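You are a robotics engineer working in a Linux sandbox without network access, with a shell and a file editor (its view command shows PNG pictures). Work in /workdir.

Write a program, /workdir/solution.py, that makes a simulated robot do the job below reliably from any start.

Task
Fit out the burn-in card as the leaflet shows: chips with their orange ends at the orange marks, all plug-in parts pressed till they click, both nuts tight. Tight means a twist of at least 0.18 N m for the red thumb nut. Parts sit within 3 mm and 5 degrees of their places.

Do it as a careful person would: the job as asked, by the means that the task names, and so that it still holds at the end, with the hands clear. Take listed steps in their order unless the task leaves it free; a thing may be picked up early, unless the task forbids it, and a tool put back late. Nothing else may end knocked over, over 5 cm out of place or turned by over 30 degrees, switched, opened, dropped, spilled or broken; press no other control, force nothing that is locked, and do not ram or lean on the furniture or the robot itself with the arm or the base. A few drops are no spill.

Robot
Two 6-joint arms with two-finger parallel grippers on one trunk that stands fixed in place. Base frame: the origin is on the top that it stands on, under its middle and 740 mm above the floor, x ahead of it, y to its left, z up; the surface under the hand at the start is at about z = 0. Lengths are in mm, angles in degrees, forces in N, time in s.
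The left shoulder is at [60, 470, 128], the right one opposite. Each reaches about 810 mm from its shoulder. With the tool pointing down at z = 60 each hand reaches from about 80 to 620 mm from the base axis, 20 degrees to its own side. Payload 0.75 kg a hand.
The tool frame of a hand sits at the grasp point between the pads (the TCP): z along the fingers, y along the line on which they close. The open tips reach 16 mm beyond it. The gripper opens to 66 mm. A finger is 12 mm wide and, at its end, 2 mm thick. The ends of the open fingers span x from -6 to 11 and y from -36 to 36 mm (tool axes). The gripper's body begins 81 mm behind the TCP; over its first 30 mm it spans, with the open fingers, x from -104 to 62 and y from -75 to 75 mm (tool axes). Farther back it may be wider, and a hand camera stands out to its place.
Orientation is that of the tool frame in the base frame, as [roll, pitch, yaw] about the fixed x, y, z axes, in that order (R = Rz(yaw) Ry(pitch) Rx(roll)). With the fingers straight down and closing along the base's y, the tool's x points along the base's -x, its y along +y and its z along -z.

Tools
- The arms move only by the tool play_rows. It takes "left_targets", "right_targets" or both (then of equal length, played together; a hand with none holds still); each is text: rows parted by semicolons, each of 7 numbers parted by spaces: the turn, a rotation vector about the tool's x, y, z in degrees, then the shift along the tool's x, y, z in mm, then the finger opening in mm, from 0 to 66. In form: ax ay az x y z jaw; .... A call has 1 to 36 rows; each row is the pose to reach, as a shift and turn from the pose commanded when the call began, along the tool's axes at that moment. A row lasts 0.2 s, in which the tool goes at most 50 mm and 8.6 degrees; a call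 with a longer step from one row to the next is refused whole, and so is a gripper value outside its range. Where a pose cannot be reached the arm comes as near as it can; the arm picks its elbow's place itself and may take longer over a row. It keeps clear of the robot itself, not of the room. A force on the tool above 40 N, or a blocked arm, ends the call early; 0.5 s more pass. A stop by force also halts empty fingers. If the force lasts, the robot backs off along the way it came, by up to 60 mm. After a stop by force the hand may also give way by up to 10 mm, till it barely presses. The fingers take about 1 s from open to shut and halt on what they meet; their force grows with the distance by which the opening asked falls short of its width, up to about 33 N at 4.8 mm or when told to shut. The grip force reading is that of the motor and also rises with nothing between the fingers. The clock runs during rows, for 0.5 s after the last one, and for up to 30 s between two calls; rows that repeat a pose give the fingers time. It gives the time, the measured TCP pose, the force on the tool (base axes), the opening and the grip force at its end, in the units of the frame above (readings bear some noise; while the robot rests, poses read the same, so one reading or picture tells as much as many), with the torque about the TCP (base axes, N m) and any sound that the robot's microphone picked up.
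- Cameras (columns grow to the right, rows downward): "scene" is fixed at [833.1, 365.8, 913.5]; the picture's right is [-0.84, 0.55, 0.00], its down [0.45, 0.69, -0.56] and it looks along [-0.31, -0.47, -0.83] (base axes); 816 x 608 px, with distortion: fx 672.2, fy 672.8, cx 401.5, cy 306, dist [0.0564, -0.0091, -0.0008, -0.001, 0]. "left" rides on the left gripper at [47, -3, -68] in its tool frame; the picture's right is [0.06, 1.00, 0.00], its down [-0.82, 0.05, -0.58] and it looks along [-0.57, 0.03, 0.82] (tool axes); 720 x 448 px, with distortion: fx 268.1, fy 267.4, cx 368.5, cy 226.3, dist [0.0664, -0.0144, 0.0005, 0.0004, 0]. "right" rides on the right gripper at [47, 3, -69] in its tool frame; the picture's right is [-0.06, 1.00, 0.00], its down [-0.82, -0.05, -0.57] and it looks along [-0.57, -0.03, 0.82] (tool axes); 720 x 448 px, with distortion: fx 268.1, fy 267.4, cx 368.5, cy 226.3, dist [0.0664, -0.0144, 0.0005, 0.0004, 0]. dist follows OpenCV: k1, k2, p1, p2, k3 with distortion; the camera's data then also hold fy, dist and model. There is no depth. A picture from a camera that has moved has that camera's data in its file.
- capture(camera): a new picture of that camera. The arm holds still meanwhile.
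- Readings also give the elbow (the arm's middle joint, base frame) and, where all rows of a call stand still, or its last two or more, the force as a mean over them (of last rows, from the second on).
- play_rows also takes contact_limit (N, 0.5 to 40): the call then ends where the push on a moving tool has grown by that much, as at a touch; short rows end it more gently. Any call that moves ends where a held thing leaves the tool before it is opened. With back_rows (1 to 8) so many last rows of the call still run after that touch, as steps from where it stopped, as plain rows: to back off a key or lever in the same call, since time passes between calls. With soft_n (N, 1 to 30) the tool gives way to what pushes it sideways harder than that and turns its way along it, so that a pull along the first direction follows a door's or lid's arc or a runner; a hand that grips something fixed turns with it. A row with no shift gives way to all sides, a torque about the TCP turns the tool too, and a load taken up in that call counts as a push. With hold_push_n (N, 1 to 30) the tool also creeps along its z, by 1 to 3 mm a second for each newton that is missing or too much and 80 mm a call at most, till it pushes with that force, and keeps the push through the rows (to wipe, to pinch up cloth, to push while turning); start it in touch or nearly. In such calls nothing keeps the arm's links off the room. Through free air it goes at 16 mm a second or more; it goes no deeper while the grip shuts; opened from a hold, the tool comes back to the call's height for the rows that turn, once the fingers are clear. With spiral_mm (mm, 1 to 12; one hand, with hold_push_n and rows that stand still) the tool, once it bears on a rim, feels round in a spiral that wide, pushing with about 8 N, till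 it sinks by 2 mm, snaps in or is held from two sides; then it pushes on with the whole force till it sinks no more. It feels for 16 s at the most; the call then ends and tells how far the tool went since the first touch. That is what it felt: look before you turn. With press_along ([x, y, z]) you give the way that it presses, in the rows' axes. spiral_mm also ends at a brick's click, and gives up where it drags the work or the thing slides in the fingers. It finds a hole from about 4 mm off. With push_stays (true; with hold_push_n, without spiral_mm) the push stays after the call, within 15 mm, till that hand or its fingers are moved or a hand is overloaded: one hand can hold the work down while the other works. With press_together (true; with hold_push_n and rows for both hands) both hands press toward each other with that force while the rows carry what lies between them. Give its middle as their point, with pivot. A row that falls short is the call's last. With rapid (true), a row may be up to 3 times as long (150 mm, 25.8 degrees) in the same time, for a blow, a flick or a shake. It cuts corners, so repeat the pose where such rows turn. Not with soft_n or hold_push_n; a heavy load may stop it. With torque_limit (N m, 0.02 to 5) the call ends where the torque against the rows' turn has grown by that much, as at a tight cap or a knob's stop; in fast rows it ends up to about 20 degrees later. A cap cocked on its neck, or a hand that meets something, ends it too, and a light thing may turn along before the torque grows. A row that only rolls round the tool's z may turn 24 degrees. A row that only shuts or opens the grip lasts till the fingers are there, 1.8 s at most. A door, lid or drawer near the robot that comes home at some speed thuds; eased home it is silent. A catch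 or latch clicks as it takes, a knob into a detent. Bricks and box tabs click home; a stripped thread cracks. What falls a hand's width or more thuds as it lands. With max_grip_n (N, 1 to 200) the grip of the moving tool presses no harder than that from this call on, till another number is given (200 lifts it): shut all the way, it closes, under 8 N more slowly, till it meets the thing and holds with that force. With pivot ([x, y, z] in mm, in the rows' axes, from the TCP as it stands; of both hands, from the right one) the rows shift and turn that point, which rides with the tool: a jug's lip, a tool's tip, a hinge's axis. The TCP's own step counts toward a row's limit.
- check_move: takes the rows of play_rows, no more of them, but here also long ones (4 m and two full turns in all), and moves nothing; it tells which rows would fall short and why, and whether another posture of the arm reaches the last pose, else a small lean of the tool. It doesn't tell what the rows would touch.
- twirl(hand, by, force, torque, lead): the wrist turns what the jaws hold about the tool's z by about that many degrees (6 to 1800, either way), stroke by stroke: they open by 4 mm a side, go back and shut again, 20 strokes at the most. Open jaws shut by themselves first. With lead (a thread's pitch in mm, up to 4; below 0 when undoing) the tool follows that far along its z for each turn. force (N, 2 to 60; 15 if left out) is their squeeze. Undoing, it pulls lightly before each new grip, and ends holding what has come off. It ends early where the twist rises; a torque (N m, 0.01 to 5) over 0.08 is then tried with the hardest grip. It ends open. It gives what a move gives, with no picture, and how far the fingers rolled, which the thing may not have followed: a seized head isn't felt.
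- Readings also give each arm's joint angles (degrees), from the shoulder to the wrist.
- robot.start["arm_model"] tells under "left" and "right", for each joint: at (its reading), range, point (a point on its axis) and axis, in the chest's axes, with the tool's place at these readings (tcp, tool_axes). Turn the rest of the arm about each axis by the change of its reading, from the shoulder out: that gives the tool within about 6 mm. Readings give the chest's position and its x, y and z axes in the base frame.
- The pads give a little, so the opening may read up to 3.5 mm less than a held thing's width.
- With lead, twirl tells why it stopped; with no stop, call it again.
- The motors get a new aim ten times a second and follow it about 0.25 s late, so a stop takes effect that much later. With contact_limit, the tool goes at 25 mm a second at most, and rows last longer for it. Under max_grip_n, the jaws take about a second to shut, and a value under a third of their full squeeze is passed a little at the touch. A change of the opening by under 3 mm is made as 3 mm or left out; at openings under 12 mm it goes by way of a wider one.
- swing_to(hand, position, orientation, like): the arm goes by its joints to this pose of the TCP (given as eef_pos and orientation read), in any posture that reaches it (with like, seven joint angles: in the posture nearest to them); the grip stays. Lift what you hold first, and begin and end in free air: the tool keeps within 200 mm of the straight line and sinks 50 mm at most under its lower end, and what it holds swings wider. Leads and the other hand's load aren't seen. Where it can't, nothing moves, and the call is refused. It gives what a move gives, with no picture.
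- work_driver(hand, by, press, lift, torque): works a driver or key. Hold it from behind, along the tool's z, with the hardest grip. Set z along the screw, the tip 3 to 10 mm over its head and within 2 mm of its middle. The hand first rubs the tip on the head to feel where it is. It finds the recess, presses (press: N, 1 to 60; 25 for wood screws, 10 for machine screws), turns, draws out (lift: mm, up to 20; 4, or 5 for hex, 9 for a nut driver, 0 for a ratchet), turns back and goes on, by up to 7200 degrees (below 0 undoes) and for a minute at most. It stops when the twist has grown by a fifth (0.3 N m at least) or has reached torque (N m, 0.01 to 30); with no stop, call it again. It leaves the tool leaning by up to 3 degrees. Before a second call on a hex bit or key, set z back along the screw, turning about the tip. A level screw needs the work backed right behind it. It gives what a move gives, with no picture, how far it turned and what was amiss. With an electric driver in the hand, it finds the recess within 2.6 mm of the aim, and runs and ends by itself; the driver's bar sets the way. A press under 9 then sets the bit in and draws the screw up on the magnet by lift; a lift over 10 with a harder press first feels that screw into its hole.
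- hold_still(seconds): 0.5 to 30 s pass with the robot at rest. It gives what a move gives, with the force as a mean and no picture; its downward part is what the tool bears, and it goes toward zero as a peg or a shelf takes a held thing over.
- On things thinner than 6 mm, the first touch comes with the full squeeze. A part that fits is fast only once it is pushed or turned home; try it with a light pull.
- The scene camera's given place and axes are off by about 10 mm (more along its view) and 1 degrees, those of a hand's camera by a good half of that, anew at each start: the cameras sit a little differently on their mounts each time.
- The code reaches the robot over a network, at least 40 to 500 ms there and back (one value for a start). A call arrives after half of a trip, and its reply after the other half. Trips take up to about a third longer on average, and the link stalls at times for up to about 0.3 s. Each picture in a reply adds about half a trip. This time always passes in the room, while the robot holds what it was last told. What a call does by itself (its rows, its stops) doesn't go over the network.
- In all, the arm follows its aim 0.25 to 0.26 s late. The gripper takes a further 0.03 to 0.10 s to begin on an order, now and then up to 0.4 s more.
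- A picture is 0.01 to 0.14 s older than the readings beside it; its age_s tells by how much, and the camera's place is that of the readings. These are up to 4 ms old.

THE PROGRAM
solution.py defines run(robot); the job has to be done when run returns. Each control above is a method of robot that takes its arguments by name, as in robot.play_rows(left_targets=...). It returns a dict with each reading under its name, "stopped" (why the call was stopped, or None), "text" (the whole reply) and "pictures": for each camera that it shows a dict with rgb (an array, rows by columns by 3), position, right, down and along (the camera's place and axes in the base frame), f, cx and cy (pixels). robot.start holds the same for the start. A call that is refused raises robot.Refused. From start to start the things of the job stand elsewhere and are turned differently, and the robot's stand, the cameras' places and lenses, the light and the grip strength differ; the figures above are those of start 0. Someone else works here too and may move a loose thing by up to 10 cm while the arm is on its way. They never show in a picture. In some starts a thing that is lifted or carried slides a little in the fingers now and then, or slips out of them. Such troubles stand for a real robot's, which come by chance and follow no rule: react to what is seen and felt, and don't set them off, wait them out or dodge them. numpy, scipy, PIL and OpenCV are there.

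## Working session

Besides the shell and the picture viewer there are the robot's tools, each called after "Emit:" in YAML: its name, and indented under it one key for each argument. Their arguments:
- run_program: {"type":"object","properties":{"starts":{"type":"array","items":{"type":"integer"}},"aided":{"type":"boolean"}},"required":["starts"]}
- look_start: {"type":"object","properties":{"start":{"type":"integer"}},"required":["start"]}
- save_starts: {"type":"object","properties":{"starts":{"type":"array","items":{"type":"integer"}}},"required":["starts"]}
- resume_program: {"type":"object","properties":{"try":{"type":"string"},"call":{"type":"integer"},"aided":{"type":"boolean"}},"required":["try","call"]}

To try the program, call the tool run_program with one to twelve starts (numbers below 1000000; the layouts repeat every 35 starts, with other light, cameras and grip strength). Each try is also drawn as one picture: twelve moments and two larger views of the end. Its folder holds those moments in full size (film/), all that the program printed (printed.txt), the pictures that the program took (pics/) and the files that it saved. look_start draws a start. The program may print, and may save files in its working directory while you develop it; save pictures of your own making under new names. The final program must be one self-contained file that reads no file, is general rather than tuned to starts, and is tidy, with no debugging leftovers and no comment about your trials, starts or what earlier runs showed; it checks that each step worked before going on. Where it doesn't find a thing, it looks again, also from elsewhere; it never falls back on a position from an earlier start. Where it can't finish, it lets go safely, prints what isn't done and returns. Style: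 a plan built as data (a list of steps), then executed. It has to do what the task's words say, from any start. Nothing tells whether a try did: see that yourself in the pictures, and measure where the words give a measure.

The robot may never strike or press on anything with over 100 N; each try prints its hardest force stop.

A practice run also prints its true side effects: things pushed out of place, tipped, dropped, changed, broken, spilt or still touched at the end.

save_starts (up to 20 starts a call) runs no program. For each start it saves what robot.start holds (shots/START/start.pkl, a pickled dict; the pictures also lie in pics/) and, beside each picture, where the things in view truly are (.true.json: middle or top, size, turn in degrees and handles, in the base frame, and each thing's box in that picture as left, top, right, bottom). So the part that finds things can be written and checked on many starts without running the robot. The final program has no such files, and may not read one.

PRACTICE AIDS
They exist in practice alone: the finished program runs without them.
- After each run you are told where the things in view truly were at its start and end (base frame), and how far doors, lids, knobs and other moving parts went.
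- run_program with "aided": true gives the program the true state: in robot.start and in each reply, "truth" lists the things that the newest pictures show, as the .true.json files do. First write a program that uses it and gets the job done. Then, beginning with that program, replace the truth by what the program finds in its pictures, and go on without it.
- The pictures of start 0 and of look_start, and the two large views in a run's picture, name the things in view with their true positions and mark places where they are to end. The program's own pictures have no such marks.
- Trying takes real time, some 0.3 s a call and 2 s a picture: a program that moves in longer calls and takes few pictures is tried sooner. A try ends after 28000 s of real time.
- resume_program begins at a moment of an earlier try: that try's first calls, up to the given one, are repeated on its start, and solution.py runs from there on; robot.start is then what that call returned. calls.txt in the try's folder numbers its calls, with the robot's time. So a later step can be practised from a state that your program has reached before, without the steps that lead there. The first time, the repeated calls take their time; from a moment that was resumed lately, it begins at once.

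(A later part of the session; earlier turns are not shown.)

```bash
cd /workdir; cat src/00_head.py src/10_geom.py src/20_kin.py src/40_card.py src/42_parts.py
```

```text
"""Fits out the burn-in card: chips, heat sinks, clamp bar, thumb nuts and plug-in parts.

The card's known shape calibrates the arms and the cameras. Parts are found by colour and
measured by fitting boxes to their edges. A planner chooses hands and grasps, and turns or
passes on a part by way of the table where one grasp will not do.

Lengths are in mm, angles in degrees, and poses are 4 x 4 matrices in the base frame.
"""
import collections
import contextlib
import copy
import functools
import itertools
from dataclasses import dataclass, field

import cv2
import numpy as np
from scipy.optimize import least_squares
from scipy.spatial.transform import Rotation


# ---------------------------------------------------------------- geometry

X, Y, Z = np.eye(3)
CORNERS = np.array(list(itertools.product((-.5, .5), repeat=3)))


def unit(v):
    return v / np.maximum(np.linalg.norm(v, axis=-1, keepdims=True), 1e-12)


def shift(x, y=None, z=None):
    """Pose(s) of a pure translation, from a vector or from three numbers."""
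    v = np.asarray(x if y is None else (x, y, z), float)
    pose = np.zeros(v.shape[:-1] + (4, 4)) + np.eye(4)
    pose[..., :3, 3] = v
    return pose


def turn(axis, angle):
    """Pose(s) of a turn about axis 0, 1 or 2."""
    a = np.radians(np.asarray(angle, float))
    i, j = (axis + 1) % 3, (axis + 2) % 3
    pose = np.zeros(a.shape + (4, 4)) + np.eye(4)
    pose[..., i, i] = pose[..., j, j] = np.cos(a)
    pose[..., j, i] = np.sin(a)
    pose[..., i, j] = -np.sin(a)
    return pose


def twist(v):
    """Pose(s) from a shift and a rotation vector, six numbers each."""
    v = np.asarray(v, float)
    pose = shift(v[..., :3])
    pose[..., :3, :3] = Rotation.from_rotvec(v[..., 3:].reshape(-1, 3), degrees=True).as_matrix().reshape(v.shape[:-1] + (3, 3))
    return pose


def untwist(pose):
    turned = Rotation.from_matrix(pose[..., :3, :3]).as_rotvec(degrees=True)
    return np.concatenate([pose[..., :3, 3], turned], -1)


def frame(x, y, z, origin=(0, 0, 0)):
    pose = shift(origin)
    pose[:3, :3] = Rotation.from_matrix(np.column_stack([x, y, z])).as_matrix()
    return pose


def inv(pose):
    out = np.zeros(pose.shape) + np.eye(4)
    out[..., :3, :3] = np.swapaxes(pose[..., :3, :3], -1, -2)
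    out[..., :3, 3] = -(out[..., :3, :3] @ pose[..., :3, 3:])[..., 0]
    return out


def carry(pose, points):
    """Points moved by one pose, or by each pose of a stack."""
    points = np.asarray(points, float)
    if pose.ndim == 2:
        return points @ pose[:3, :3].T + pose[:3, 3]
    return points @ np.swapaxes(pose[..., :3, :3], -1, -2) + pose[..., None, :3, 3]


def nudge(pose, v):
    """The pose(s) shifted, and turned about their own origin, along the base axes."""
    out = twist(v) @ pose
    out[..., :3, 3] = pose[..., :3, 3] + np.asarray(v)[..., :3]
    return out


def offset(pose, other):
    """The nudge that brings a pose to the other one."""
    v = untwist(other @ inv(pose))
    v[..., :3] = other[..., :3, 3] - pose[..., :3, 3]
    return v


def apart(pose, other):
    """Distance and angle between two poses."""
    v = offset(pose, other)
    return np.linalg.norm(v[..., :3], axis=-1), np.linalg.norm(v[..., 3:], axis=-1)


def heading(v):
    return np.degrees(np.arctan2(v[..., 1], v[..., 0]))


# ---------------------------------------------------------------- kinematics

JOINT_AXES = (2, 1, 1, 2, 1, 2)
LINKS = shift([(0, 0, 0), (59.55, 0, 300), (0, 0, 200), (0, 0, 100), (0, 0, 0), (0, 0, 199.75)])
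JOINT_LOW = np.array([-100, -40, 19, -150, 8, -170.])
JOINT_HIGH = np.array([100, 68, 160, 150, 122, 170.])


def joint_frames(shoulder, q):
    """The frame of each joint after its turn, and last that of the tool."""
    pose, frames = shift(shoulder), []
    for k, axis in enumerate(JOINT_AXES):
        frames.append(pose @ turn(axis, q[..., k]))
        pose = frames[-1] @ LINKS[k]
    return frames + [pose]


def forward(shoulder, q):
    return joint_frames(shoulder, q)[-1]


def inverse(shoulder, tool):
    """Joint angles (elbow up, wrist unflipped) for tool pose(s); NaN where out of reach."""
    wrist = (tool @ inv(LINKS[5]))[..., :3, 3] - shoulder
    upper, fore = np.linalg.norm(LINKS[1, :3, 3]), LINKS[2, 2, 3] + LINKS[3, 2, 3]
    crook = np.arctan2(LINKS[1, 0, 3], LINKS[1, 2, 3])
    span = np.linalg.norm(wrist, axis=-1)
    with np.errstate(invalid="ignore"):
        lift = np.arccos((upper ** 2 + span ** 2 - fore ** 2) / (2 * upper * span))
        bend = np.arccos((span ** 2 - upper ** 2 - fore ** 2) / (2 * upper * fore))
    q = [heading(wrist), np.degrees(np.arccos(wrist[..., 2] / span) - lift - crook), np.degrees(bend + crook)]
    rest = inv(turn(2, q[0]) @ turn(1, q[1] + q[2])) @ tool
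    q += [heading(rest[..., :3, 2]), np.degrees(np.arccos(np.clip(rest[..., 2, 2], -1, 1))),
          np.degrees(np.arctan2(rest[..., 2, 1], -rest[..., 2, 0]))]
    return np.stack(q, -1)


def within_limits(q, margin=0.):
    return ((q >= JOINT_LOW + margin) & (q <= JOINT_HIGH - margin)).all(-1)


def jacobian(shoulder, q):
    """The tool's nudge for one degree of each joint, as columns."""
    return offset(forward(shoulder, q), forward(shoulder, q + .01 * np.eye(6))).T / .01


def joints_near(shoulder, q, tool):
    """Refines coarse joint angles by the finer reading of the tool's pose."""
    slopes = jacobian(shoulder, q)
    return q + slopes.T @ np.linalg.solve(slopes @ slopes.T + .05 * np.eye(6), offset(forward(shoulder, q), tool))

# ---------------------------------------------------------------- the card

BOARD_Z = 23.6
BOARD_SIZE = (185., 264.5)
CARD_SIZE = (190., 270., BOARD_Z)
STUD_TOP = 92.
STUDS = {"S1": (-55., -118.), "S2": (-55., 118.)}
CHANNELS = (-75., -25., 25., 75.)
# Sockets by name: middle (x, y), outer size (x, y) and height, in the card's frame.
SOCKETS = {
    **{f"U{k + 1}": (-55., y, 42., 34., 5.7) for k, y in enumerate(CHANNELS)},
    **{f"R{k + 1}": (8., y, 36., 26., 8.6) for k, y in enumerate(CHANNELS)},
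    "F1": (64., -100., 21., 32., 8.6), "F2": (64., -58., 21., 32., 8.6),
    "J1": (64., -8., 32., 21., 8.6), "J2": (64., 34., 32., 21., 8.6),
    "K1": (64., 94., 30., 38., 8.6),
}
WHITE, BLACK, ORANGE, GREEN = (.5, 0, .5), (0, -1, 0), (1, -.5, -.5), (-1, 1, 0)


def rectangle(x, y, z, length, width, counts, tint):
    """The four sides of a level rectangle, each as (outward, middle, edges)."""
    for outward, count in zip((X, -X, Y, -Y), counts):
        middle = np.array([x, y, z]) + outward * (length / 2, width / 2, 0)
        half = np.cross(Z, outward) * (length / 2, width / 2, 0)
        yield outward, middle, Edges.line(middle - half, middle + half, outward, count, tint)


def card_outline():
    """All edges of the card, and for each point on which side of its wall the eye has to be (0: any)."""
    pieces = []
    for name, (x, y, length, width, height) in SOCKETS.items():
        black = name.startswith("U")
        top = rectangle(x, y, BOARD_Z + height, length, width, [4] * 4, BLACK if black else WHITE)
        pieces += [(e, -1 if black else 0) for _, _, e in top]
        if black:
            pieces += [(e, 1) for _, _, e in rectangle(x, y, BOARD_Z, length, width, [4] * 4, BLACK)]
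            pieces += [(e, 0) for _, _, e in rectangle(-30.3, y, BOARD_Z, 5.5, 30.5, [3, 0, 1, 1], ORANGE)]
    pieces += [(e, 0) for _, _, e in rectangle(0, 0, BOARD_Z, *BOARD_SIZE, [24, 24, 18, 18], GREEN)]
    return Edges.join([e for e, _ in pieces]), np.concatenate([np.full(len(e.points), s) for e, s in pieces])


CARD_EDGES, CARD_EDGE_SIDES = card_outline()


def card_edges(eye):
    return CARD_EDGES.only(CARD_EDGE_SIDES * ((eye - CARD_EDGES.points) * CARD_EDGES.outward).sum(1) >= 0)



# ---------------------------------------------------------------- the parts

TURNS = np.array([frame(x, y, np.cross(x, y)) for x, y in itertools.product(np.vstack([np.eye(3), -np.eye(3)]), repeat=2)
                  if x @ y == 0])


def block(pose, size):
    return carry(pose, CORNERS * size)


@dataclass(eq=False)
class Kind:
    """A kind of part: a prism about its z, which points up once it is fitted."""
    name: str
    colour: str
    size: tuple
    count: int
    sides: int = 4
    bevel: float = .35
    marks: tuple = ()  # level patches: x, y, z, length, width, colour
    holes: tuple = ()  # through holes along z: x, diameter
    hub: float = 0.  # how far a collar stands out below
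    fins: int = 0  # plates across x, whose tips are all there is of the top
    label: tuple = None  # what tells the top from the other faces: length, width, and its ink
    shade: float = None  # tells drab kinds apart: the log of their brightness against the ground
    clarity: float = 1.  # how well it stands out in pictures
    halves: int = 2  # in how many turns about z it fits its place
    flips: bool = False  # whether it also fits upside down
    closings: tuple = (0, 1, 2)  # the axes along which fingers can close on it

    def __post_init__(self):
        self.size = np.array(self.size, float)
        angles = np.arange(self.sides) * 360 / self.sides
        normals = carry(turn(2, angles), [X])[:, 0]
        ring = carry(turn(2, angles + 180 / self.sides), [X])[:, 0] / np.cos(np.pi / self.sides)
        tops, feet = ((ring + way * Z) * (self.size - self.bevel) / 2 for way in (1, -1))
        self.corners = np.vstack([tops, feet])
        lines = [line for k in range(self.sides) for line in (
            (tops[k - 1], tops[k], Z, normals[k]), (feet[k - 1], feet[k], -Z, normals[k]),
            (feet[k], tops[k], normals[k], normals[(k + 1) % self.sides]))]
        counts = [int(np.clip(np.linalg.norm(b - a) / 3.5, 2, 30)) for a, b, _, _ in lines]
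        combs = [self.fins > 0 and m[2] > .5 and abs(n[1]) > .5 for _, _, m, n in lines]
        counts = np.where(combs, self.fins, counts)
        self.rims = Edges.join([Edges.line(a, b, m + n, count, trim=1.06 if comb else .85)
                                for (a, b, m, n), count, comb in zip(lines, counts, combs)])
        self.rim_faces = np.repeat([line[2:] for line in lines], counts, 0)
        self.details = [(1, edges) for x, y, z, length, width, _ in self.marks
                        for _, _, edges in rectangle(x, y, z, length, width, [3] * 4, (0, 0, 0))]
        ring = carry(turn(2, np.arange(0, 360, 30)), [X])[:, 0]
        self.details += [(way, Edges((x, 0, z) + diameter / 2 * ring, np.cross(Z, ring), ring, 0 * ring))
                         for x, diameter in self.holes for way, z in ((1, self.size[2] / 2), (-1, self.foot))]
        self.skin = np.vstack([self.rims.points[::2], self.solid(np.eye(4))])
        # Turns that leave the outline nearly as it is, and those after which the part fits its place just as well.
        self.lookalikes = TURNS[np.abs(np.abs(TURNS[:, :3, :3]) @ self.size - self.size).max(1) < 4.5]
        self.equals = turn(2, np.arange(self.halves) * 360 / self.halves)
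        if self.flips:
            self.equals = np.vstack([self.equals, self.equals @ turn(0, 180)])

    def facing(self, eyes):
        """For each rim point, the cosines under which its two faces are seen."""
        return (unit(eyes[..., None, :] - self.rims.points)[..., None, :] * self.rim_faces).sum(-1)

    def silhouette(self, eye):
        facing = self.facing(eye)
        edges = self.rims.only(facing.prod(1) < 0)
        edges.tint = np.full_like(edges.tint, 1 / 3)
        return edges

    def edges(self, eye):
        facing = self.facing(eye)
        creases = (facing.min(1) > .25) & (np.abs((self.rim_faces[:, 0] * self.rim_faces[:, 1]).sum(1)) < .1)
        seen = [self.rims.only((facing.prod(1) < 0) | creases)]
        return Edges.join(seen + [e for way, e in self.details if way * unit(eye - e.points[0])[2] > .3])

    def rests(self):
        """The distinct ways to lie on a level top, as turns."""
        ways = []
        for way in TURNS:
            twins = self.lookalikes if self.label else self.equals
            if not any(np.allclose((way @ twin)[2, :3], old[2, :3]) for twin in twins for old in ways):
                ways.append(way)
        return np.array(ways)

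    def tops(self):
        """The turns between which only a look at the top can decide."""
        if self.marks:
            return self.lookalikes
        return np.array(list({tuple(np.round(way[:3, 2])): way for way in self.lookalikes}.values()))

    @property
    def squat(self):
        """Whether it lies best the way that it is fitted."""
        return self.size[2] < self.size[:2].min()

    @property
    def foot(self):
        return -self.size[2] / 2 - self.hub

    def solid(self, pose):
        patches = [(0, 0, self.foot, *self.size[:2] / 2)] + [mark[:5] for mark in self.marks]
        patches = [block(pose @ shift(x, y, z), (length, width, 0)) for x, y, z, length, width in patches]
        return np.concatenate([carry(pose, self.corners), *patches], -2)

    def set_on(self, poses, height):
        """The poses, raised or lowered till the part's lowest point is at that height."""
        return shift((height - self.solid(poses)[..., 2].min(-1))[..., None] * Z) @ poses


# Inks: the colours that they add, and a window (across, along; in half millimetres) that their strokes never fill.
DARK_INK, PALE_INK = ((-.6, -.4, 0), (3, 15)), ((.5, .5, 0), (3, 15))
GOLD, FIN_TIPS = ((.2, .2, -.4), (15, 3)), ((.2, .2, 0), (15, 15))
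CHIP = Kind("chip", "chip", (34, 25.5, 12.6), 4, bevel=0, halves=1,
            marks=((-2.27, 0, 8.5, 18.1, 18.1, "dark"), (13.65, 0, 6.3, 6.7, 25.5, "orange")))
SINK = Kind("heat sink", "drab", (44, 35.8, 28.4), 4, bevel=0, fins=10, label=(36, 26, FIN_TIPS), shade=-1.3, clarity=.9)
BAR = Kind("clamp bar", "drab", (262, 20, 10), 1, bevel=0, holes=((-118, 10), (118, 10)), shade=.15, clarity=.65, flips=True, closings=(1,))
NUT = Kind("thumb nut", "red", (29, 29, 12), 2, sides=12, bevel=0, holes=((0, 8.5),), hub=4., halves=12, closings=(0,))
YELLOW_LOAD = Kind("yellow load module", "yellow", (28, 18, 28), 1, label=(5, 12, DARK_INK))
RED_LOAD = Kind("red load module", "red", (28, 18, 28), 1, label=(5, 12, PALE_INK))
WHITE_LOAD = Kind("white load module", "drab", (28, 18, 28), 1, label=(5, 12, DARK_INK), shade=.22, clarity=.85)
BLUE_LOAD = Kind("blue load module", "blue", (28, 18, 28), 1, label=(5, 12, PALE_INK))
FUSE = Kind("fuse holder", "orange", (24, 13, 26), 2, label=(15, 6, DARK_INK))
RELAY = Kind("relay", "drab", (30, 22, 34), 1, label=(20, 7, DARK_INK), shade=0.)
PLUG = Kind("shorting plug", "drab", (24, 13, 26), 2, label=(17, 4, GOLD), shade=-1.)
KINDS = [BAR, CHIP, SINK, NUT, YELLOW_LOAD, RED_LOAD, WHITE_LOAD, BLUE_LOAD, FUSE, RELAY, PLUG]


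@dataclass(eq=False)
class Part:
    """A part that has been found. Till it is `oriented`, any lookalike of its pose may be the true one."""
    kind: Kind
    pose: np.ndarray
    oriented: bool = False
    site: str = None  # where on the card it has been fitted
    seat: np.ndarray = None  # and its pose there, in the card's frame
    strokes: int = 0  # by which a nut has been turned down

    def solid(self):
        return self.kind.solid(self.pose)

    def core(self):
        """Points along the part's middle line."""
        length = self.kind.size[0] - self.kind.size[1]
        return carry(self.pose, np.linspace(-length / 2, length / 2, 1 + int(length / 5))[:, None] * X)

    def overlaps(self, other):
        return any((np.abs(carry(inv(one.pose), two.core())) < one.kind.size / 2 + two.kind.size.min() / 5).all(1).any()
                   for one, two in ((self, other), (other, self)))
```

```bash
cd /workdir; cat src/45_hand.py src/55_space.py src/60_arm.py
```

```text
# ---------------------------------------------------------------- the hand

OPEN = 66.
TIP = np.array([3.4, 0, 16.5])
# Each finger as its camera sees it, y counted outward from the pad: knuckle, tip (three corners), inner rim.
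FINGER_OUTLINES = {
    -1: np.array([(15.9, 18.9, -22), (8., 2.4, 16.5), (8., -.2, 16.5), (-1.5, -.3, 16.5), (-20.1, 4.9, -35)]),
    1: np.array([(16.5, 18.5, -22), (8.5, 1.4, 16.9), (8.5, .3, 16.9), (-1.2, .1, 16.3), (-19.8, 5.4, -35)]),
}
# Sections through a finger: z, least and greatest x, thickness.
FINGER_SECTIONS = ((16.5, -1.5, 8.3, 2.3), (11, -3.5, 9.5, 5), (5.5, -5.5, 10.5, 7.5), (0, -7, 11.5, 10),
                   (-8, -10.5, 13, 13), (-16, -14, 15, 16.5), (-25, -18, 17, 20), (-35, -22, 20, 24),
                   (-47, -27, 25, 29), (-60, -30, 28, 29))
HAND_BODY = np.array(
    [(x, y, z) for x, z in ((-40, -105), (-40, -76), (-17, -76), (6, -76), (28, -76), (28, -105))
     for y in np.linspace(-77, 77, 8)]
    + [(x, y, z) for x, z in ((42, -68), (59, -73), (60, -96)) for y in (-12, 12)]
    + [(x, y, z) for x, z in ((-60, -105), (-80, -98), (-96, -89), (-107, -106), (-118, -124)) for y in (-22, 0, 22)])
# The line of sight that runs just clear of the fingertips, as a frame whose z points along it.
SIGHT = shift(47, 0, -68) @ turn(1, -18)


def finger_outline(side, opening):
    return (FINGER_OUTLINES[side] + (0, opening / 2, 0)) * (1, side, 1)


def finger_edges(opening):
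    pieces, dark = [], (-.33,) * 3
    for side in (-1, 1):
        knuckle, outer, inner, lower, rim = finger_outline(side, opening)
        pieces += [Edges.line(outer, knuckle, (1, side, 1), 14, dark, .9),
                   Edges.line(inner, lower, (0, -side, .5), 5, dark, .7),
                   Edges.line(lower, rim, (-.5, -side, 0), 14, dark, .9)]
    return Edges.join(pieces)


def mask_fingers(view, tool, opening, margin):
    """Marks the pixels that the hand itself takes up."""
    view.free[:4] = 0
    for side in (-1, 1):
        pixels = view.project(carry(tool, finger_outline(side, opening)))
        below = pixels[-1] + 600 * unit(pixels[-1] - pixels[-2])
        beside = pixels[0] + (600 * side, -10)
        shape = np.round(np.vstack([beside, pixels, below, (beside[0], below[1])])).astype(np.int32)
        cv2.fillPoly(view.free, [shape], 0)
        cv2.polylines(view.free, [shape], True, 0, 2 * margin)


def finger_points(opening, shut=None):
    """Points on the room that the fingers sweep between an opening and a narrower one."""
    inner = (opening if shut is None else shut) / 2
    points = []
    for z, low, high, thickness in FINGER_SECTIONS:
        outer = opening / 2 + thickness
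        points += [(x, outer, z) for x in np.linspace(low, high, 2 + int((high - low) / 12))]
        points += [(x, y, z) for x in (low, high) for y in (inner, (inner + outer) / 2)]
    return np.vstack([points, np.array(points) * (1, -1, 1)])


def link_points(frames):
    """Points along the middle of the upper arm, the forearm and the wrist."""
    return np.concatenate([carry(frames[1], [(0, 0, 130), (0, 0, 190), (0, 0, 250), (0, 0, 300)]),
                           carry(frames[2], [(0, 0, z) for z in (0, 60, 120, 180, 240, 300)]),
                           carry(frames[-1], [(0, 0, -165), (0, 0, -130)])], -2)


# ---------------------------------------------------------------- free space


class Space:
    """The table as a map of heights. A solid is the corners of a convex body; it fills all room below its top."""
    ORIGIN = np.array([-250., -950.])
    SHAPE = (1900, 1200)

    def __init__(self, solids, bases=()):
        self.solids, self.bases, self.maps = list(solids), list(bases), {}

    def heights(self, margin, bases):
        """Tenths of a millimetre, with every solid grown by the margin."""
        if (margin, bases) not in self.maps:
            layers = [(solid[:, 2].max() + up * margin, out * margin, solid)
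                      for solid in self.solids + self.bases * bases for up, out in ((.5, 1.), (1., .6))]
            heights = np.full(self.SHAPE, 10 * margin, np.int16)
            for top, out, solid in sorted(layers, key=lambda layer: layer[0]):
                hull = cv2.convexHull(np.round((solid[:, :2] - self.ORIGIN) * 16).astype(np.int32))
                cv2.fillConvexPoly(heights, hull, round(10 * top), shift=4)
                cv2.polylines(heights, [hull], True, round(10 * top), max(1, round(2 * out - 1)), shift=4)
            self.maps[margin, bases] = heights
        return self.maps[margin, bases]

    def under(self, points, margin=0, bases=True):
        """The height under each point of the solids grown by the margin."""
        cells = (points[..., :2] + (.5 - self.ORIGIN)).astype(np.int32)
        return self.heights(margin, bases)[cells[..., 1].clip(0, self.SHAPE[0] - 1), cells[..., 0].clip(0, self.SHAPE[1] - 1)] / 10

    def above(self, points, margin, bases=True):
        """How high the lowest of each set of points lies over those solids."""
        return (points[..., 2] - self.under(points, margin, bases)).min(-1)

    def uneven(self, point, reach):
        """Whether there is anything near a point that a part could lean on."""
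        return np.ptp(self.under(point + steps_around(reach / 9, (9, 9, 0)))) > 2

    def open_spots(self, low, high, room, count, spacing):
        """Flat places with room around them on the table or a tray, between two corners; first those that both arms reach best."""
        heights = self.heights(0, True)
        flat = ((heights == 0) | (heights == 10 * TRAY_FLOOR)).astype(np.uint8)
        (left, top), (right, bottom) = (np.array([low, high]) - self.ORIGIN).astype(int)
        free = cv2.distanceTransform(flat, cv2.DIST_L2, 3)[top:bottom, left:right]
        x, y = np.meshgrid(np.arange(left, right) + self.ORIGIN[0], np.arange(top, bottom) + self.ORIGIN[1])
        merit = np.where(free > room, 1000 + np.minimum(free, room + 15) - .15 * np.hypot(x - 60, np.abs(y) + 470), 0)
        spots = []
        while len(spots) < count and merit.max() > 0:
            column, row = cv2.minMaxLoc(merit)[3]
            cv2.circle(merit, (column, row), spacing, 0, -1)
            spots.append((x[row, column], y[row, column], heights[row + top, column + left] / 10))
        return np.array(spots).reshape(-1, 3)

    def clearance(self, frames, fingers, margin):
        """The same for a whole arm. Its bulkier pieces keep a wider berth than the fingers' points."""
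        return np.minimum.reduce([self.above(carry(frames[-1], fingers), margin),
                                  self.above(carry(frames[-1], HAND_BODY), margin + 5),
                                  self.above(link_points(frames), margin + 42, bases=False)])


# ---------------------------------------------------------------- moving an arm

SHOULDER = np.eye(6)[1]
CRUISE = 40.  # no hand travels lower than this, in case something has been moved into its way


class Mishap(Exception):
    """Something went wrong that a fresh look and another try may put right."""


def read_pose(reply, side):
    pose = shift(reply[f"{side}_eef_pos"])
    pose[:3, :3] = Rotation.from_euler("xyz", reply[f"{side}_orientation"], degrees=True).as_matrix()
    return pose


class Arm:
    """One arm. `q` is what its joints read and `aim` what they were last told; friction keeps the two apart."""
    STIFFNESS = np.array([72, 255, 240, 70, 70, 10.4])  # N m per radian
    LAGS = np.array([[-.17, -.2, -.9, -.17, -.2, -.17], [.17, 0, .05, .17, .2, .17]])  # falling, rising
    LEEWAY = np.array([[.3, 1, .8, .3, .4, .3], [.3, .3, .5, .3, .4, .3]])  # how far the true lags may differ
    RELUCTANCE = np.array([1.5, .05, 30, .05, .05, .05])  # to use a joint for fine moves

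    def __init__(self, robot, side):
        self.robot, self.side = robot, side
        self.signs = np.array([-1, 1, 1, -1, 1, -1] if side == "left" else [1] * 6)
        self.shoulder = np.add(robot.start["chest position"], robot.start["arm_model"][side]["point"][1])
        mount = inv(read_pose(robot.start, side)) @ View(robot.start["pictures"][side]).pose
        self.model = Calibration(self.shoulder, mount)
        self.lags, self.jaw, self.clicked = self.LAGS.copy(), OPEN, False
        self.part = self.held_width = None
        self.grasped = self.hold = None  # the part's pose in the tool's frame: as it was taken, and as it was last seen
        self.read(robot.start)
        self.lose_aim()

    @property
    def tool(self):
        return self.model.tool(self.q)

    def read(self, reply):
        coarse = np.delete(reply[f"{self.side}_joint angles"], 2) * self.signs
        self.q = joints_near(self.shoulder, coarse, read_pose(reply, self.side))
        self.width = reply[f"{self.side}_grip_width"]
        self.force = np.array(reply[f"{self.side}_ft_force"])
        self.stopped = reply["stopped"]
        self.listen(reply)

    def listen(self, reply):
        """A part snaps as it goes home, and pops if it comes out again."""
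        sounds = str(reply.get("heard"))
        if "snap" in sounds or "pop" in sounds:
            self.clicked = sounds.rfind("snap") > sounds.rfind("pop")

    def lag(self, q, rising):
        """How far the aim has to lead each joint. Raising the arm takes the more, the farther it reaches out."""
        load = np.sin(np.radians(np.cumsum(q[[1, 2, 4]]) + (11, 0, 0))) @ (.56, .3, .1)
        return np.where(rising, self.lags[1], self.lags[0]) - np.where(rising, .5, 2.9) * max(load, .1) * SHOULDER

    def learn_lag(self, steps):
        """Adapts to the lag that is left after a move through free air."""
        surprise = (self.aim - self.q - self.lag(self.q, steps > 0)).clip(-.5, .5) * (np.abs(steps) > .02)
        self.lags[(steps > 0).astype(int), range(6)] += (.5 + .4 * SHOULDER) * surprise
        self.lags = self.lags.clip(self.LAGS - self.LEEWAY, self.LAGS + self.LEEWAY)

    def slack(self):
        """The aim at which the arm stays where it is and pushes on nothing."""
        return self.q + (self.lag(self.q, True) + self.lag(self.q, False)) / 2

    def lose_aim(self):
        self.aim, self.aim_known = self.slack(), False

    def regain_aim(self):
        """Rows count from the aim, so after a stop it is set outright. For free air only."""
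        if not self.aim_known:
            aim = np.clip(self.aim, JOINT_LOW, JOINT_HIGH)
            pose = forward(self.shoulder, aim)
            self.read(self.robot.swing_to(
                hand=self.side, position=pose[:3, 3].tolist(), like=np.insert(aim * self.signs, 2, 0).tolist(),
                orientation=Rotation.from_matrix(pose[:3, :3]).as_euler("xyz", degrees=True).tolist()))
            self.aim, self.aim_known = aim, not self.stopped

    def play(self, aims, jaw=None, rest=0, **options):
        """Plays a row for each aim, with more put in where one would be too long, and rests for some rows."""
        self.jaw = self.jaw if jaw is None else float(np.clip(jaw, 0, OPEN))
        aims = np.vstack([self.aim, aims, *[aims[-1]] * rest])
        poses = forward(self.shoulder, aims)
        distance, angle = apart(poses[:-1], poses[1:])
        steps = np.abs(np.diff(aims, axis=0))
        turning = np.where(steps[:, :5].any(1), angle / 8.4, steps[:, 5] / 23)  # a pure roll may be faster
        counts = np.ceil(np.maximum(distance / 49, turning)).astype(int).clip(1)
        aims = np.vstack([np.linspace(a, b, n + 1)[1:] for a, b, n in zip(aims, aims[1:], counts)])
        for chunk in np.split(aims, range(36, len(aims), 36)):
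            moves = untwist(inv(forward(self.shoulder, self.aim)) @ forward(self.shoulder, chunk))
            rows = ";".join(" ".join(f"{v:.3f}" for v in (*move[3:], *move[:3], self.jaw)) for move in moves)
            self.read(self.robot.play_rows(**{f"{self.side}_targets": rows}, **options))
            self.aim = chunk[-1]
            if self.stopped:
                self.lose_aim()
                raise Mishap(f"the {self.side} arm was stopped: {self.stopped}")

    def ease(self, aim, rows=2, rest=2):
        self.play(np.linspace(self.aim, aim, rows + 1)[1:], rest=rest)

    def grip(self, jaw, squeeze=200):
        self.play([self.aim], jaw, max_grip_n=squeeze)

    def paced(self, path, speed):
        """Rows along a path of joint angles, `speed` mm a row at most, starting and ending gently."""
        distance, angle = apart(forward(self.shoulder, path[:-1]), forward(self.shoulder, path[1:]))
        effort = np.maximum.reduce([distance / speed, angle / min(8, speed / 2), np.abs(np.diff(path, axis=0)).max(1) / 10])
        done = np.concatenate([[0], np.cumsum(effort)])
        count = int(np.ceil(done[-1] + 1))
        pace = np.minimum(1, (np.minimum(np.arange(count), np.arange(count)[::-1]) + 1) / 2)
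        marks = np.cumsum(pace) / pace.sum() * done[-1]
        return np.column_stack([np.interp(marks, done, column) for column in path.T])

    def reaches(self, q):
        return ((q > np.minimum(JOINT_LOW, self.q) - 1.5) & (q < np.maximum(JOINT_HIGH, self.q) + 1.5)).all()

    def follow(self, path, speed, jaw=None):
        """Takes the joints along a path, each aim leading by the lag that friction causes."""
        if not (np.isfinite(path).all() and self.reaches(path[-1])):
            raise Mishap(f"the {self.side} arm cannot reach that far")
        rows = self.paced(np.vstack([self.q, path]), speed)
        steps, lag, aims = np.diff(np.vstack([self.q, rows]), axis=0), self.aim - self.q, []
        for row, step in zip(rows, steps):
            kept = lag.clip(self.lag(row, False) - .3, self.lag(row, True) + .3)
            lag = np.where(np.abs(step) < .02, kept, self.lag(row, step > 0))
            aims.append(row + lag)
        self.play(aims, jaw, rest=1)
        if (np.array(apart(self.tool, self.model.tool(rows[-1]))) > (22, 6)).any():
            self.lose_aim()
            raise Mishap(f"the {self.side} arm did not get where it was sent")

    def glide(self, tool, speed):
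        """Moves the tool in a straight line."""
        start = self.tool
        self.follow(self.model.joints(nudge(start, np.linspace(0, 1, 9)[1:, None] * offset(start, tool))), speed)

    def rise(self, height, speed=12.):
        """Lifts the tool: straight up where the arm can, else by the shoulder."""
        above = shift(0, 0, height) @ self.tool
        if within_limits(self.model.joints(above)):
            self.glide(above, speed)
        else:
            self.follow([self.q + height / self.slopes(TIP)[2, 1] * SHOULDER], speed)

    def slopes(self, point):
        """The nudge of a point of the tool for one degree of each joint, as columns."""
        return offset(self.tool @ shift(point), self.model.tool(self.q + .01 * np.eye(6)) @ shift(point)).T / .01

    def step(self, steps, rows=2):
        """Moves some joints by small angles, and leaves the aims of the others as they are."""
        goal = self.q + steps
        self.ease(np.where(steps == 0, self.aim, goal + self.lag(goal, steps > 0)), rows)

    def trim(self, tool, point, tolerance=.25, turning=.6):
        """Sets the wrist so that lowering the shoulder will bring a point of the tool to where that pose has it.

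        Wrist and shoulder are the joints that make small moves best. `turning` counts a degree of heading in mm.
        """
        weights = np.array([1, 1, 1, .15, .15, turning])
        for _ in range(5):
            slopes = weights[:, None] * self.slopes(point)
            error = weights * offset(self.tool @ shift(point), tool @ shift(point))
            steps = np.linalg.solve(slopes.T @ slopes + np.diag(self.RELUCTANCE ** 2), slopes.T @ error)
            steps *= (np.abs(steps) * np.linalg.norm(slopes, axis=0) > tolerance) * (1 - SHOULDER)
            if not steps.any():
                break
            self.step(steps)
            self.learn_lag(steps)

    def height(self, point):
        return carry(self.tool, point)[2]

    def lower(self, height, point):
        """Lowers a point of the tool by the shoulder alone, to a height or till it is held up. Gives how far it stays above."""
        stalls = 0
        while (drop := self.height(point) - height) > .9 and stalls < 2:
            stage = drop / np.ceil(drop / 8)
            self.step(stage / -self.slopes(point)[2, 1] * SHOULDER, 3)
            stalls += self.height(point) - height > drop - stage / 3
        return drop

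    def hang(self, height, point):
        """Brings a point of the tool to a height in free air: by the shoulder alone, and from above."""
        for _ in range(6):
            drop = self.height(point) - height
            if -1 < drop < .8 and self.aim[1] - self.q[1] > self.lag(self.q, True)[1] - .2:
                break
            drop -= 0 if 0 < drop < 3 else 1.2 if drop > 0 else 3
            steps = drop / -self.slopes(point)[2, 1] * SHOULDER
            self.step(steps, int(np.ceil(abs(drop) / 6)) + 1)
            self.learn_lag(steps)

    def approach(self, tool, point, height, jaw=None):
        """Sets the joints for a pose, except that the shoulder holds a point of the tool that high above it."""
        goal = self.model.joints(tool)
        for _ in range(3):
            if jaw in (None, self.jaw) and (np.abs(goal - self.q) < (.25, 90, .35, 2, 2, 2)).all():
                break
            steps = goal + (height + 8) / self.slopes(point)[2, 1] * SHOULDER - self.q
            self.follow([self.q + steps], 12., jaw)
            self.learn_lag(steps)
        self.hang(carry(tool, point)[2] + height, point)

    def press(self, tool, force, point):
        """Pushes a point of the tool down with about that force, on the vertical through a pose."""
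        q = self.model.joints(shift(0, 0, self.height(point) - carry(tool, point)[2]) @ tool)
        slopes = self.slopes(point)
        torques = np.degrees(-force * slopes[2]) / 1000
        self.ease(q + self.lag(q, np.linalg.solve(slopes, -np.eye(6)[2]) > 0) + np.degrees(torques / self.STIFFNESS), 3)

    def relax(self):
        """Takes the push off the tool and leaves it where it is."""
        self.ease(self.slack(), 3, 0)

    def hand_points(self, jaw=None):
        if self.part:
            return np.vstack([finger_points(self.width), carry(self.hold, self.part.kind.rims.points), self.part.kind.solid(self.hold)])
        jaw = self.width if jaw is None else jaw
        return finger_points(max(jaw, self.width), min(jaw, self.width))

    def travel(self, goal, space, jaw=None, margin=14):
        """Goes to joint angles, with the shoulder raised as far as it takes to pass over everything."""
        if not self.reaches(goal):
            raise Mishap(f"the {self.side} arm cannot reach that far")
        straight, lifts, points = np.linspace(self.q, goal, 41), np.arange(0, 80, 2.), self.hand_points(jaw)
        raised = straight[:, None] - lifts[:, None] * SHOULDER
        frames = self.model.frames(raised)
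        able = ((raised[..., 1] >= JOINT_LOW[1]) | (lifts == 0)) & (carry(frames[-1], points)[..., 2].min(-1) > CRUISE)
        for berth in (margin, 6, 2):
            free = able & (space.clearance(frames, points, berth) > 0)
            if free.any(1).all():
                break
        else:
            raise Mishap(f"there is no clear way for the {self.side} arm")
        needed = lifts[free.argmax(1)]
        apart_by = np.abs(np.arange(41)[:, None] - np.arange(41)).clip(1) - 1
        lift = (needed - apart_by * np.abs(goal - self.q).max() / 60).max(1).clip(0)
        lift = np.minimum(lift, np.where(free, lifts, 0).max(1))
        path = np.vstack([straight - lift[:, None] * SHOULDER, goal])
        if not self.aim_known:
            self.follow(np.linspace(self.q, path[0] - SHOULDER, 3), 20.)
            self.regain_aim()
        self.follow(np.vstack([np.linspace(a, b, 4)[1:] for a, b in zip([self.q, *path], path)]), 32. if self.part else 45., jaw)

    def capture(self):
        """A picture from the hand's camera, at the pose that the calibration gives it."""
        reply = self.robot.capture(camera=self.side)
        self.listen(reply)
        view = View(reply["pictures"][self.side])
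        view.q, view.opening = self.q, self.width
        self.place_view(view)
        return view

    def place_view(self, view):
        tool = self.model.tool(view.q)
        view.pose, view.free = tool @ self.model.mount(), np.ones_like(view.free)
        mask_fingers(view, tool, view.opening, 4 if self.model.finger_sights else 25)

    def viewpoints(self, target, distance, slants, space, margin):
        """Joint angles from which the camera sees the target past the fingers, and its lines of sight."""
        slant, azimuth, roll = (v.ravel() for v in np.meshgrid(slants, np.arange(0, 360, 20), np.arange(0, 360, 30)))
        sights = shift(target) @ turn(2, azimuth) @ turn(1, 180 - slant) @ turn(2, roll)
        q = self.model.joints(sights @ shift(0, 0, -distance) @ inv(SIGHT))
        good = within_limits(q, 3) & (q[:, 2] > 30) & (np.abs(q[:, 3]) < 80) & (q[:, 4] > 20)
        q, sights = q[good], sights[good]
        good = space.clearance(self.model.frames(q), self.hand_points(OPEN), margin) > 0
        return q[good], sights[good, :3, 2]
```

```bash
cd /workdir; cat src/70_planner.py src/80_bench.py
```

```text
# ---------------------------------------------------------------- choosing hands and grasps

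HOVER = 42.  # how high over a part the hand stops to look
GAPE = 10.  # how much wider than a part the fingers open
REGRASP_COST = 1.
PAD = np.array([(x, 0, z) for z in range(-20, 17) for x in range(-16, 17)
                if -1.5 - .36 * (16.5 - z) < x < 8.3 + .2 * (16.5 - z)])


def upward(pose):
    """That axis of a pose which points up most."""
    axis = np.abs(pose[2, :3]).argmax()
    return pose[:3, axis] * np.sign(pose[2, axis])


@dataclass
class Grasps:
    """Ways to hold a part: poses of the tool in the part's frame, the widths held, and how poor each hold is."""
    poses: np.ndarray
    widths: np.ndarray
    flaws: np.ndarray

    @staticmethod
    @functools.cache
    def of(kind):
        """A round part is held on the axis about which the wrist rolls, others by the middle of the fingertips."""
        poses, widths, flaws = [], [], []
        step, tip = (5, TIP * Z) if kind.sides > 4 else (15, TIP)
        sideways = (0,) if kind.sides > 4 else range(-60, 61, 15) if kind is BAR else (-3, 0, 3)
        for axis in kind.closings:
            across, along = np.delete(np.eye(3), axis, 0)
            face = kind.size * (1, max(np.tan(np.pi / kind.sides), .4), 1) / 2 + 1e-6
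            for way, angle, u, v in itertools.product((1, -1), range(0, 360, step), sideways, (-3, 0, 2, 6)):
                closing = way * np.eye(3)[axis]
                pose = frame(np.cross(closing, along), closing, along, u * across + v * along) @ turn(1, angle) @ shift(-tip)
                pad = carry(pose, PAD)
                pad = pad[(np.abs(pad) < face).all(1)]
                if len(pad) >= 35 and (np.abs(carry(pose, HAND_BODY)) > kind.size / 2 + 12).any(1).all():
                    poses.append(pose)
                    widths.append(kind.size[axis])
                    flaws.append(.6 * (1 - ramp(len(pad), 35, 170)) + .04 * np.linalg.norm(pad.mean(0)[:2]))
        return Grasps(np.array(poses), np.array(widths), np.array(flaws))

    @staticmethod
    def pokes(kind):
        """Poses of the shut fingertips on a part's top, with their lower corner at its middle."""
        yaw, lean = (v.ravel() for v in np.meshgrid(np.arange(0, 360, 15), np.arange(-45, 46, 5)))
        corner = TIP - 4 * np.sign(lean)[:, None] * X
        poses = shift(0, 0, kind.solid(np.eye(4))[:, 2].max()) @ turn(2, yaw) @ turn(1, 180 + lean) @ shift(-corner)
        return Grasps(poses, 0 * yaw, .1 * np.abs(np.sin(np.radians(yaw))))


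def hold_costs(arm, space, poses, grasps, lean_cost, among=True):
    """How awkward each grasp is at each pose of a part; infinite where the arm cannot take it."""
    ups = np.array([upward(pose) for pose in poses])
    costs = np.full((len(poses), len(grasps.poses)), np.inf)
    closing, pointing = (np.einsum("pi,pij,gj->pg", ups, poses[:, :3, :3], grasps.poses[:, :3, axis]) for axis in (1, 2))
    for width in np.unique(grasps.widths):
        which, how = np.nonzero((np.abs(closing) < .2) & (pointing < -.45) & (grasps.widths == width) & among)
        tools = poses[which] @ grasps.poses[how]
        q = arm.model.joints(tools)
        which, how, tools, q = (column[within_limits(q, 2)] for column in (which, how, tools, q))
        above = arm.model.joints(shift(HOVER * ups[which]) @ tools)
        good = within_limits(above, 2) & (np.abs(q - above).max(1) < 40)
        which, how, q, above = which[good], how[good], q[good], above[good]
        frames, fingers = arm.model.frames(q), finger_points(min(width + GAPE, OPEN), width)
        room = space.clearance(frames, fingers, 2)
        strain = (ramp(np.minimum(q[:, 2], above[:, 2]), 45, 20) ** 2 + ramp(np.minimum(q[:, 4], above[:, 4]), 30, 8)
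                  + .5 * ramp(np.abs(q[:, 3]), 60, 150) + .2 * ramp(np.abs(q[:, 5]), 90, 170))
        lean, slant = (np.degrees(np.arccos(np.clip(-frames[-1][:, 2, :3] @ way, -1, 1))) for way in (Z, unit(Z - .58 * X)))
        cramped = space.above(carry(frames[-1], fingers), 5) < -3
        awkward = .4 * cramped + .6 * strain + lean_cost * ((lean / 45) ** 2 + (q[:, 3] / 90) ** 2) + .1 * (slant / 45) ** 2
        costs[which, how] = np.where(room > 0, awkward, np.inf)
    return costs + grasps.flaws / 2


def resting_poses(kind, spots, rests):
    """The poses in which a part may be set down at each spot, given the ways in which it is to lie."""
    yaws = np.arange(0, 180, 5) if kind is BAR else np.arange(0, 360, 30)
    ways = kind.set_on((turn(2, yaws)[:, None] @ rests).reshape(-1, 4, 4), 0)
    return (shift(spots)[:, None] @ ways).reshape(-1, 4, 4)


@dataclass
class Move:
    """One carry of a part: the grasp in its frame, and the pose that it is brought to."""
    arm: Arm
    grasp: np.ndarray
    width: float
    place: np.ndarray
    final: bool
    cost: float


def plan_move(arms, space, part, goals, places, lean_cost):
    """The first carry of the cheapest series that brings a part to one of the goals, or None.

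    The part may be set down at `places` on its way, to be taken anew by the same hand or the other.
    """
    kind, grasps = part.kind, Grasps.of(part.kind)
    count = len(grasps.poses)

    def costs(poses, leaning=.25, among=np.ones(2 * count, bool)):
        return np.hstack([hold_costs(arm, space, poses, grasps, leaning, among[k * count:][:count])
                          for k, arm in enumerate(arms)]).astype(np.float32)

    def move(state, place, final, cost):
        twin = kind.equals[starts[:, state].argmin()]
        return Move(arms[state // count], twin @ grasps.poses[state % count], grasps.widths[state % count],
                    place @ inv(twin), final, cost)

    starts, ends = costs(part.pose @ kind.equals), costs(goals, lean_cost)
    first, last = starts.min(0), ends.min(0)
    state = (first + last).argmin()
    best = move(state, goals[ends[:, state].argmin()], True, (first + last)[state])
    useful = np.isfinite(first) | np.isfinite(last)
    handy = np.tile(grasps.flaws < np.median(grasps.flaws), 2)
    table = np.full((len(places), 2 * count), np.inf, np.float32)
    for regrasps, among in ((1, useful), (3, handy & ~useful)):
        if not len(places) or best.cost <= first.min() + last.min() + min(regrasps, 2) * REGRASP_COST + .6:
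            break
        table = np.minimum(table, np.vstack([costs(some, among=among) for some in np.split(places, range(36, len(places), 36))]))
        onward = last
        for _ in range(regrasps):
            onward = table + (table + np.minimum(last, onward.reshape(-1, 2 * count).min(0))).min(1, keepdims=True) + REGRASP_COST
        totals = first + onward
        place, state = np.unravel_index(totals.argmin(), totals.shape)
        if totals[place, state] < best.cost:
            best = move(state, places[place], False, totals[place, state])
    return best if np.isfinite(best.cost) else None


# ---------------------------------------------------------------- the workplace

LEVEL = np.cos(np.radians(4))
PARKED = {"left": np.array([25, -20, 95, 0, 100, 0.]), "right": np.array([-25, -20, 95, 0, 100, 0.])}


class Bench:
    """The robot and all that it knows about its table. The card's pose anchors the frame of every measurement."""

    def __init__(self, robot):
        self.robot = robot
        self.arms = {side: Arm(robot, side) for side in ("left", "right")}
        self.card = self.leaflet = self.table = self.scene_pose = self.active = None
        self.trays, self.parts, self.fixtures = [], [], []
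        self.lost = []  # where parts have gone missing
        self.card_lost = False
        self.done = set()  # names of steps

    def space(self, without=None):
        solids = card_solids(self.card) + leaflet_solids(self.leaflet) + self.fixtures
        solids += [solid for tray in self.trays for solid in tray_solids(*tray)]
        solids += [part.solid() for part in self.parts if part is not without]
        ring = carry(turn(2, np.arange(0, 360, 30)), [X])[:, 0]
        bases = [arm.model.base()[:3, 3] * (1, 1, 0) + radius * ring + top * Z
                 for arm in self.arms.values() for radius, top in ((104, 25), (78, 170))]
        return Space(solids, bases)

    def places(self, part, anyhow=False):
        """Poses in which a part can be set down for a new grasp: on flat ground, with room around it."""
        kind, (x, y), space = part.kind, self.card[:2, 3], self.space(part)
        rests = [np.eye(4)]
        if kind is not BAR and (anyhow or not kind.squat or part.pose[2, 2] < -.5):
            rests += [turn(axis, angle) for axis in range(1 + anyhow) for angle in (90, -90)]
        room, count, spacing = (20, 300, 15) if kind is BAR else (kind.size[:2].max() / 2 + 13, 20, 70)
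        poses = resting_poses(kind, space.open_spots((x - 220, y - 400), (x + 120, y + 400), room, count, spacing), rests)
        poses = poses[space.above(carry(poses, kind.rims.only(slice(None, None, 3)).points), 9) > -9.5]
        return (poses[:100, None] @ kind.equals[:2]).reshape(-1, 4, 4) if kind is BAR else poses

    def fitted(self, site):
        for part in self.parts:
            if part.site == site:
                return part
        raise Mishap(f"nothing is fitted at {site}")

    def forget(self, part):
        """Notes that a part is no longer where it was."""
        self.parts.remove(part)
        self.done.discard(part.site)
        self.lost.append(part.pose[:3, 3])

    def move_card(self, pose):
        """Notes that the card stands elsewhere now, with all that is on it."""
        for part in self.parts:
            if self.on_card(part.pose[:3, 3]):
                part.pose = level(pose) @ inv(self.card) @ part.pose
        self.card = level(pose)

    def find_card_again(self):
        self.use(None)
        fit = find_card(self.scene(), .4)
        if fit is None:
            raise Mishap("the card is not to be seen")
        self.move_card(fit.pose)
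        self.card_lost = False

    def clear_view(self):
        """Lifts both hands off the table's middle before anything on it is known."""
        for arm in self.arms.values():
            arm.aim = arm.q - 8 * SHOULDER
            arm.regain_aim()
            arm.travel(PARKED[arm.side], Space([block(shift(250, 0, 100), (300, 700, 200))]))

    def scene(self):
        view = View(self.robot.capture(camera="scene")["pictures"]["scene"])
        view.pose = view.pose if self.scene_pose is None else self.scene_pose
        return view

    def take_bearings(self):
        view = self.scene()
        fit = find_card(view, .55)
        if fit is None:
            raise Mishap("the card is not to be seen")
        sight = fit.pose[:3, 3] - view.eye
        self.card = level(shift(-sight * fit.pose[2, 3] / sight[2]) @ fit.pose)
        view.pose = self.scene_pose = self.card @ inv(fit.pose) @ view.pose
        self.leaflet, self.trays, self.table = find_leaflet(view), find_trays(view), find_table(view, self.card)
        if self.leaflet is None:
            raise Mishap("the leaflet is not to be seen")

    def use(self, side):
        """Gives one arm the table to itself, or parks both."""
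        for arm in self.arms.values():
            if arm.side != side and np.abs(arm.q - PARKED[arm.side]).max() > 5:
                arm.travel(PARKED[arm.side], self.space())
        self.active = self.arms.get(side)
        return self.active

    def learn_fingers(self, arm, view):
        """Finds where the camera sits on the hand."""
        edges = finger_edges(view.opening)
        bare = view.unmasked(arm.model.mount())
        starts = shift(steps_around(6) if not arm.model.finger_sights else np.zeros((1, 3)))
        radii = (3, 2) if arm.model.finger_sights else (16, 10, 6, 4, 3, 2)
        fit = best_fit([bare], lambda eye: edges, starts, [6, 6, 6, .6, .6, .6], radii, .9, least=6., prior=np.eye(4))
        if fit.hits >= 48:
            arm.model.add_fingers(bare, fit)
            arm.place_view(view)

    def learn_card(self, arm, view):
        """Improves an arm's calibration by a picture of the card. Gives the fit, or None where it is poor."""
        known = len(arm.model.card_sights)
        turns = steps_around(3, (3, 3, 0) if known < 2 else (1, 1, 0) if known < 6 else (0, 0, 0))
        starts = [view.pose @ twist([0, 0, 0, *step]) @ inv(view.pose) @ self.card for step in turns]
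        radii, spread = ((14, 10, 6, 4, 3, 2, 2), [30, 30, 30, 6, 6, 6]) if known < 6 else ((5, 3, 2, 2), [4, 4, 4, 1, 1, 1])
        fit = best_fit([view], card_edges, starts, spread, radii, .8)
        if fit.share < .65 or fit.hits < 60:
            return None
        arm.model.add_card(view.q, view, fit, self.card)
        arm.place_view(view)
        return fit

    def calibrate(self, side, count=9):
        """Shows the card to a hand's camera from postures that differ as much as they can."""
        arm, space = self.use(side), self.space()
        target = carry(self.card, (0, 40 * np.sign(arm.shoulder[1]), BOARD_Z))
        visited = []
        while len(arm.model.card_sights) < count:
            if len(visited) > 2 * count:
                raise Mishap(f"the {side} camera does not make out the card")
            settled = len(arm.model.card_sights) >= 3
            options = [arm.viewpoints(target, distance, (0, 15, 30, 45), space, 25 if settled else 55)
                       for distance in (200, 260, 330)]
            q, sights = (np.vstack(column) for column in zip(*options))
            novelty = np.min([np.linalg.norm((q - old) * (2, 2, 1, 1, 1, .4), axis=1) for old in visited], 0) if visited else 0
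            visited.append(q[np.argmax(novelty * (.3 + settled) - 60 * sights[:, 2] - .15 * np.abs(q - arm.q).max(1))])
            arm.travel(visited[-1], space, OPEN if len(visited) % 3 else 30., 20 if settled else 45)
            view = arm.capture()
            self.learn_fingers(arm, view)
            self.learn_card(arm, view)

    def floor(self, point):
        """The height of the card, the tray or the table under a point."""
        in_tray = any((np.abs(carry(inv(pose), point))[:2] < np.array(size) / 2).all() for pose, size in self.trays)
        return BOARD_Z if self.on_card(point) else TRAY_FLOOR * in_tray

    def on_card(self, point):
        return (np.abs(carry(inv(self.card), point)) < np.array(CARD_SIZE) / 2)[:2].all()

    def on_table(self, point):
        """Whether a loose part may be at a point: not off the table, nor on the leaflet or an arm's base."""
        leaflet = carry(inv(self.leaflet), point)
        return (cv2.pointPolygonTest(self.table, tuple(point[:2]), True) > -5 and not (leaflet[0] < 0 and abs(leaflet[1]) < 210)
                and all(np.linalg.norm((point - arm.model.base()[:3, 3])[:2]) > 95 for arm in self.arms.values()))

    def unexplained(self, view):
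        """A picture without all that is known to be there, except the table, the trays and the card's board."""
        walls = tray_solids(self.card, CARD_SIZE[:2], BOARD_Z)[:4]
        known = card_solids(self.card)[1:] + walls + self.fixtures + [part.solid() for part in self.parts]
        return view.without(known + [np.vstack(leaflet_solids(self.leaflet))], 2)

    def unobstructed(self, view, part):
        """A picture without the things that may hide a part, or blend with it."""
        middle, foot = part.pose[:3, 3], part.solid()[:, 2].min()
        solids = [np.vstack(leaflet_solids(self.leaflet))]
        if not self.on_card(middle) and self.on_card(view.at_height(view.project(middle * (1, 1, 0)), BOARD_Z)):
            solids.append(card_solids(self.card)[0])
        for other in self.parts:
            nearer = np.linalg.norm(other.pose[:3, 3] - view.eye) < np.linalg.norm(middle - view.eye)
            if other is not part and other.pose[2, 3] > foot and (nearer or other.kind.colour == part.kind.colour):
                solids.append(other.solid())
        return view.without(solids)

    def missing(self):
        """How many parts of each kind are neither in sight nor in a hand."""
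        known = [part.kind for part in self.parts] + [arm.part.kind for arm in self.arms.values() if arm.part]
        return {kind: kind.count - known.count(kind) for kind in KINDS if known.count(kind) < kind.count}

    def at_rest(self, kind, pose):
        """A measured pose, set level on the table or a tray if it nearly is so."""
        up, floor = upward(pose), self.floor(pose[:3, 3])
        if kind.flips and pose[2, 2] < -.5:
            pose = pose @ turn(0, 180)
        lowest = kind.solid(pose)[:, 2].min()
        if up[2] < LEVEL or kind is BAR:
            return shift(0, 0, max(0, -lowest)) @ pose
        pose = nudge(pose, [0, 0, 0, *np.degrees(np.cross(up, Z))])
        return kind.set_on(pose, floor) if lowest < floor + 2.5 else pose
```

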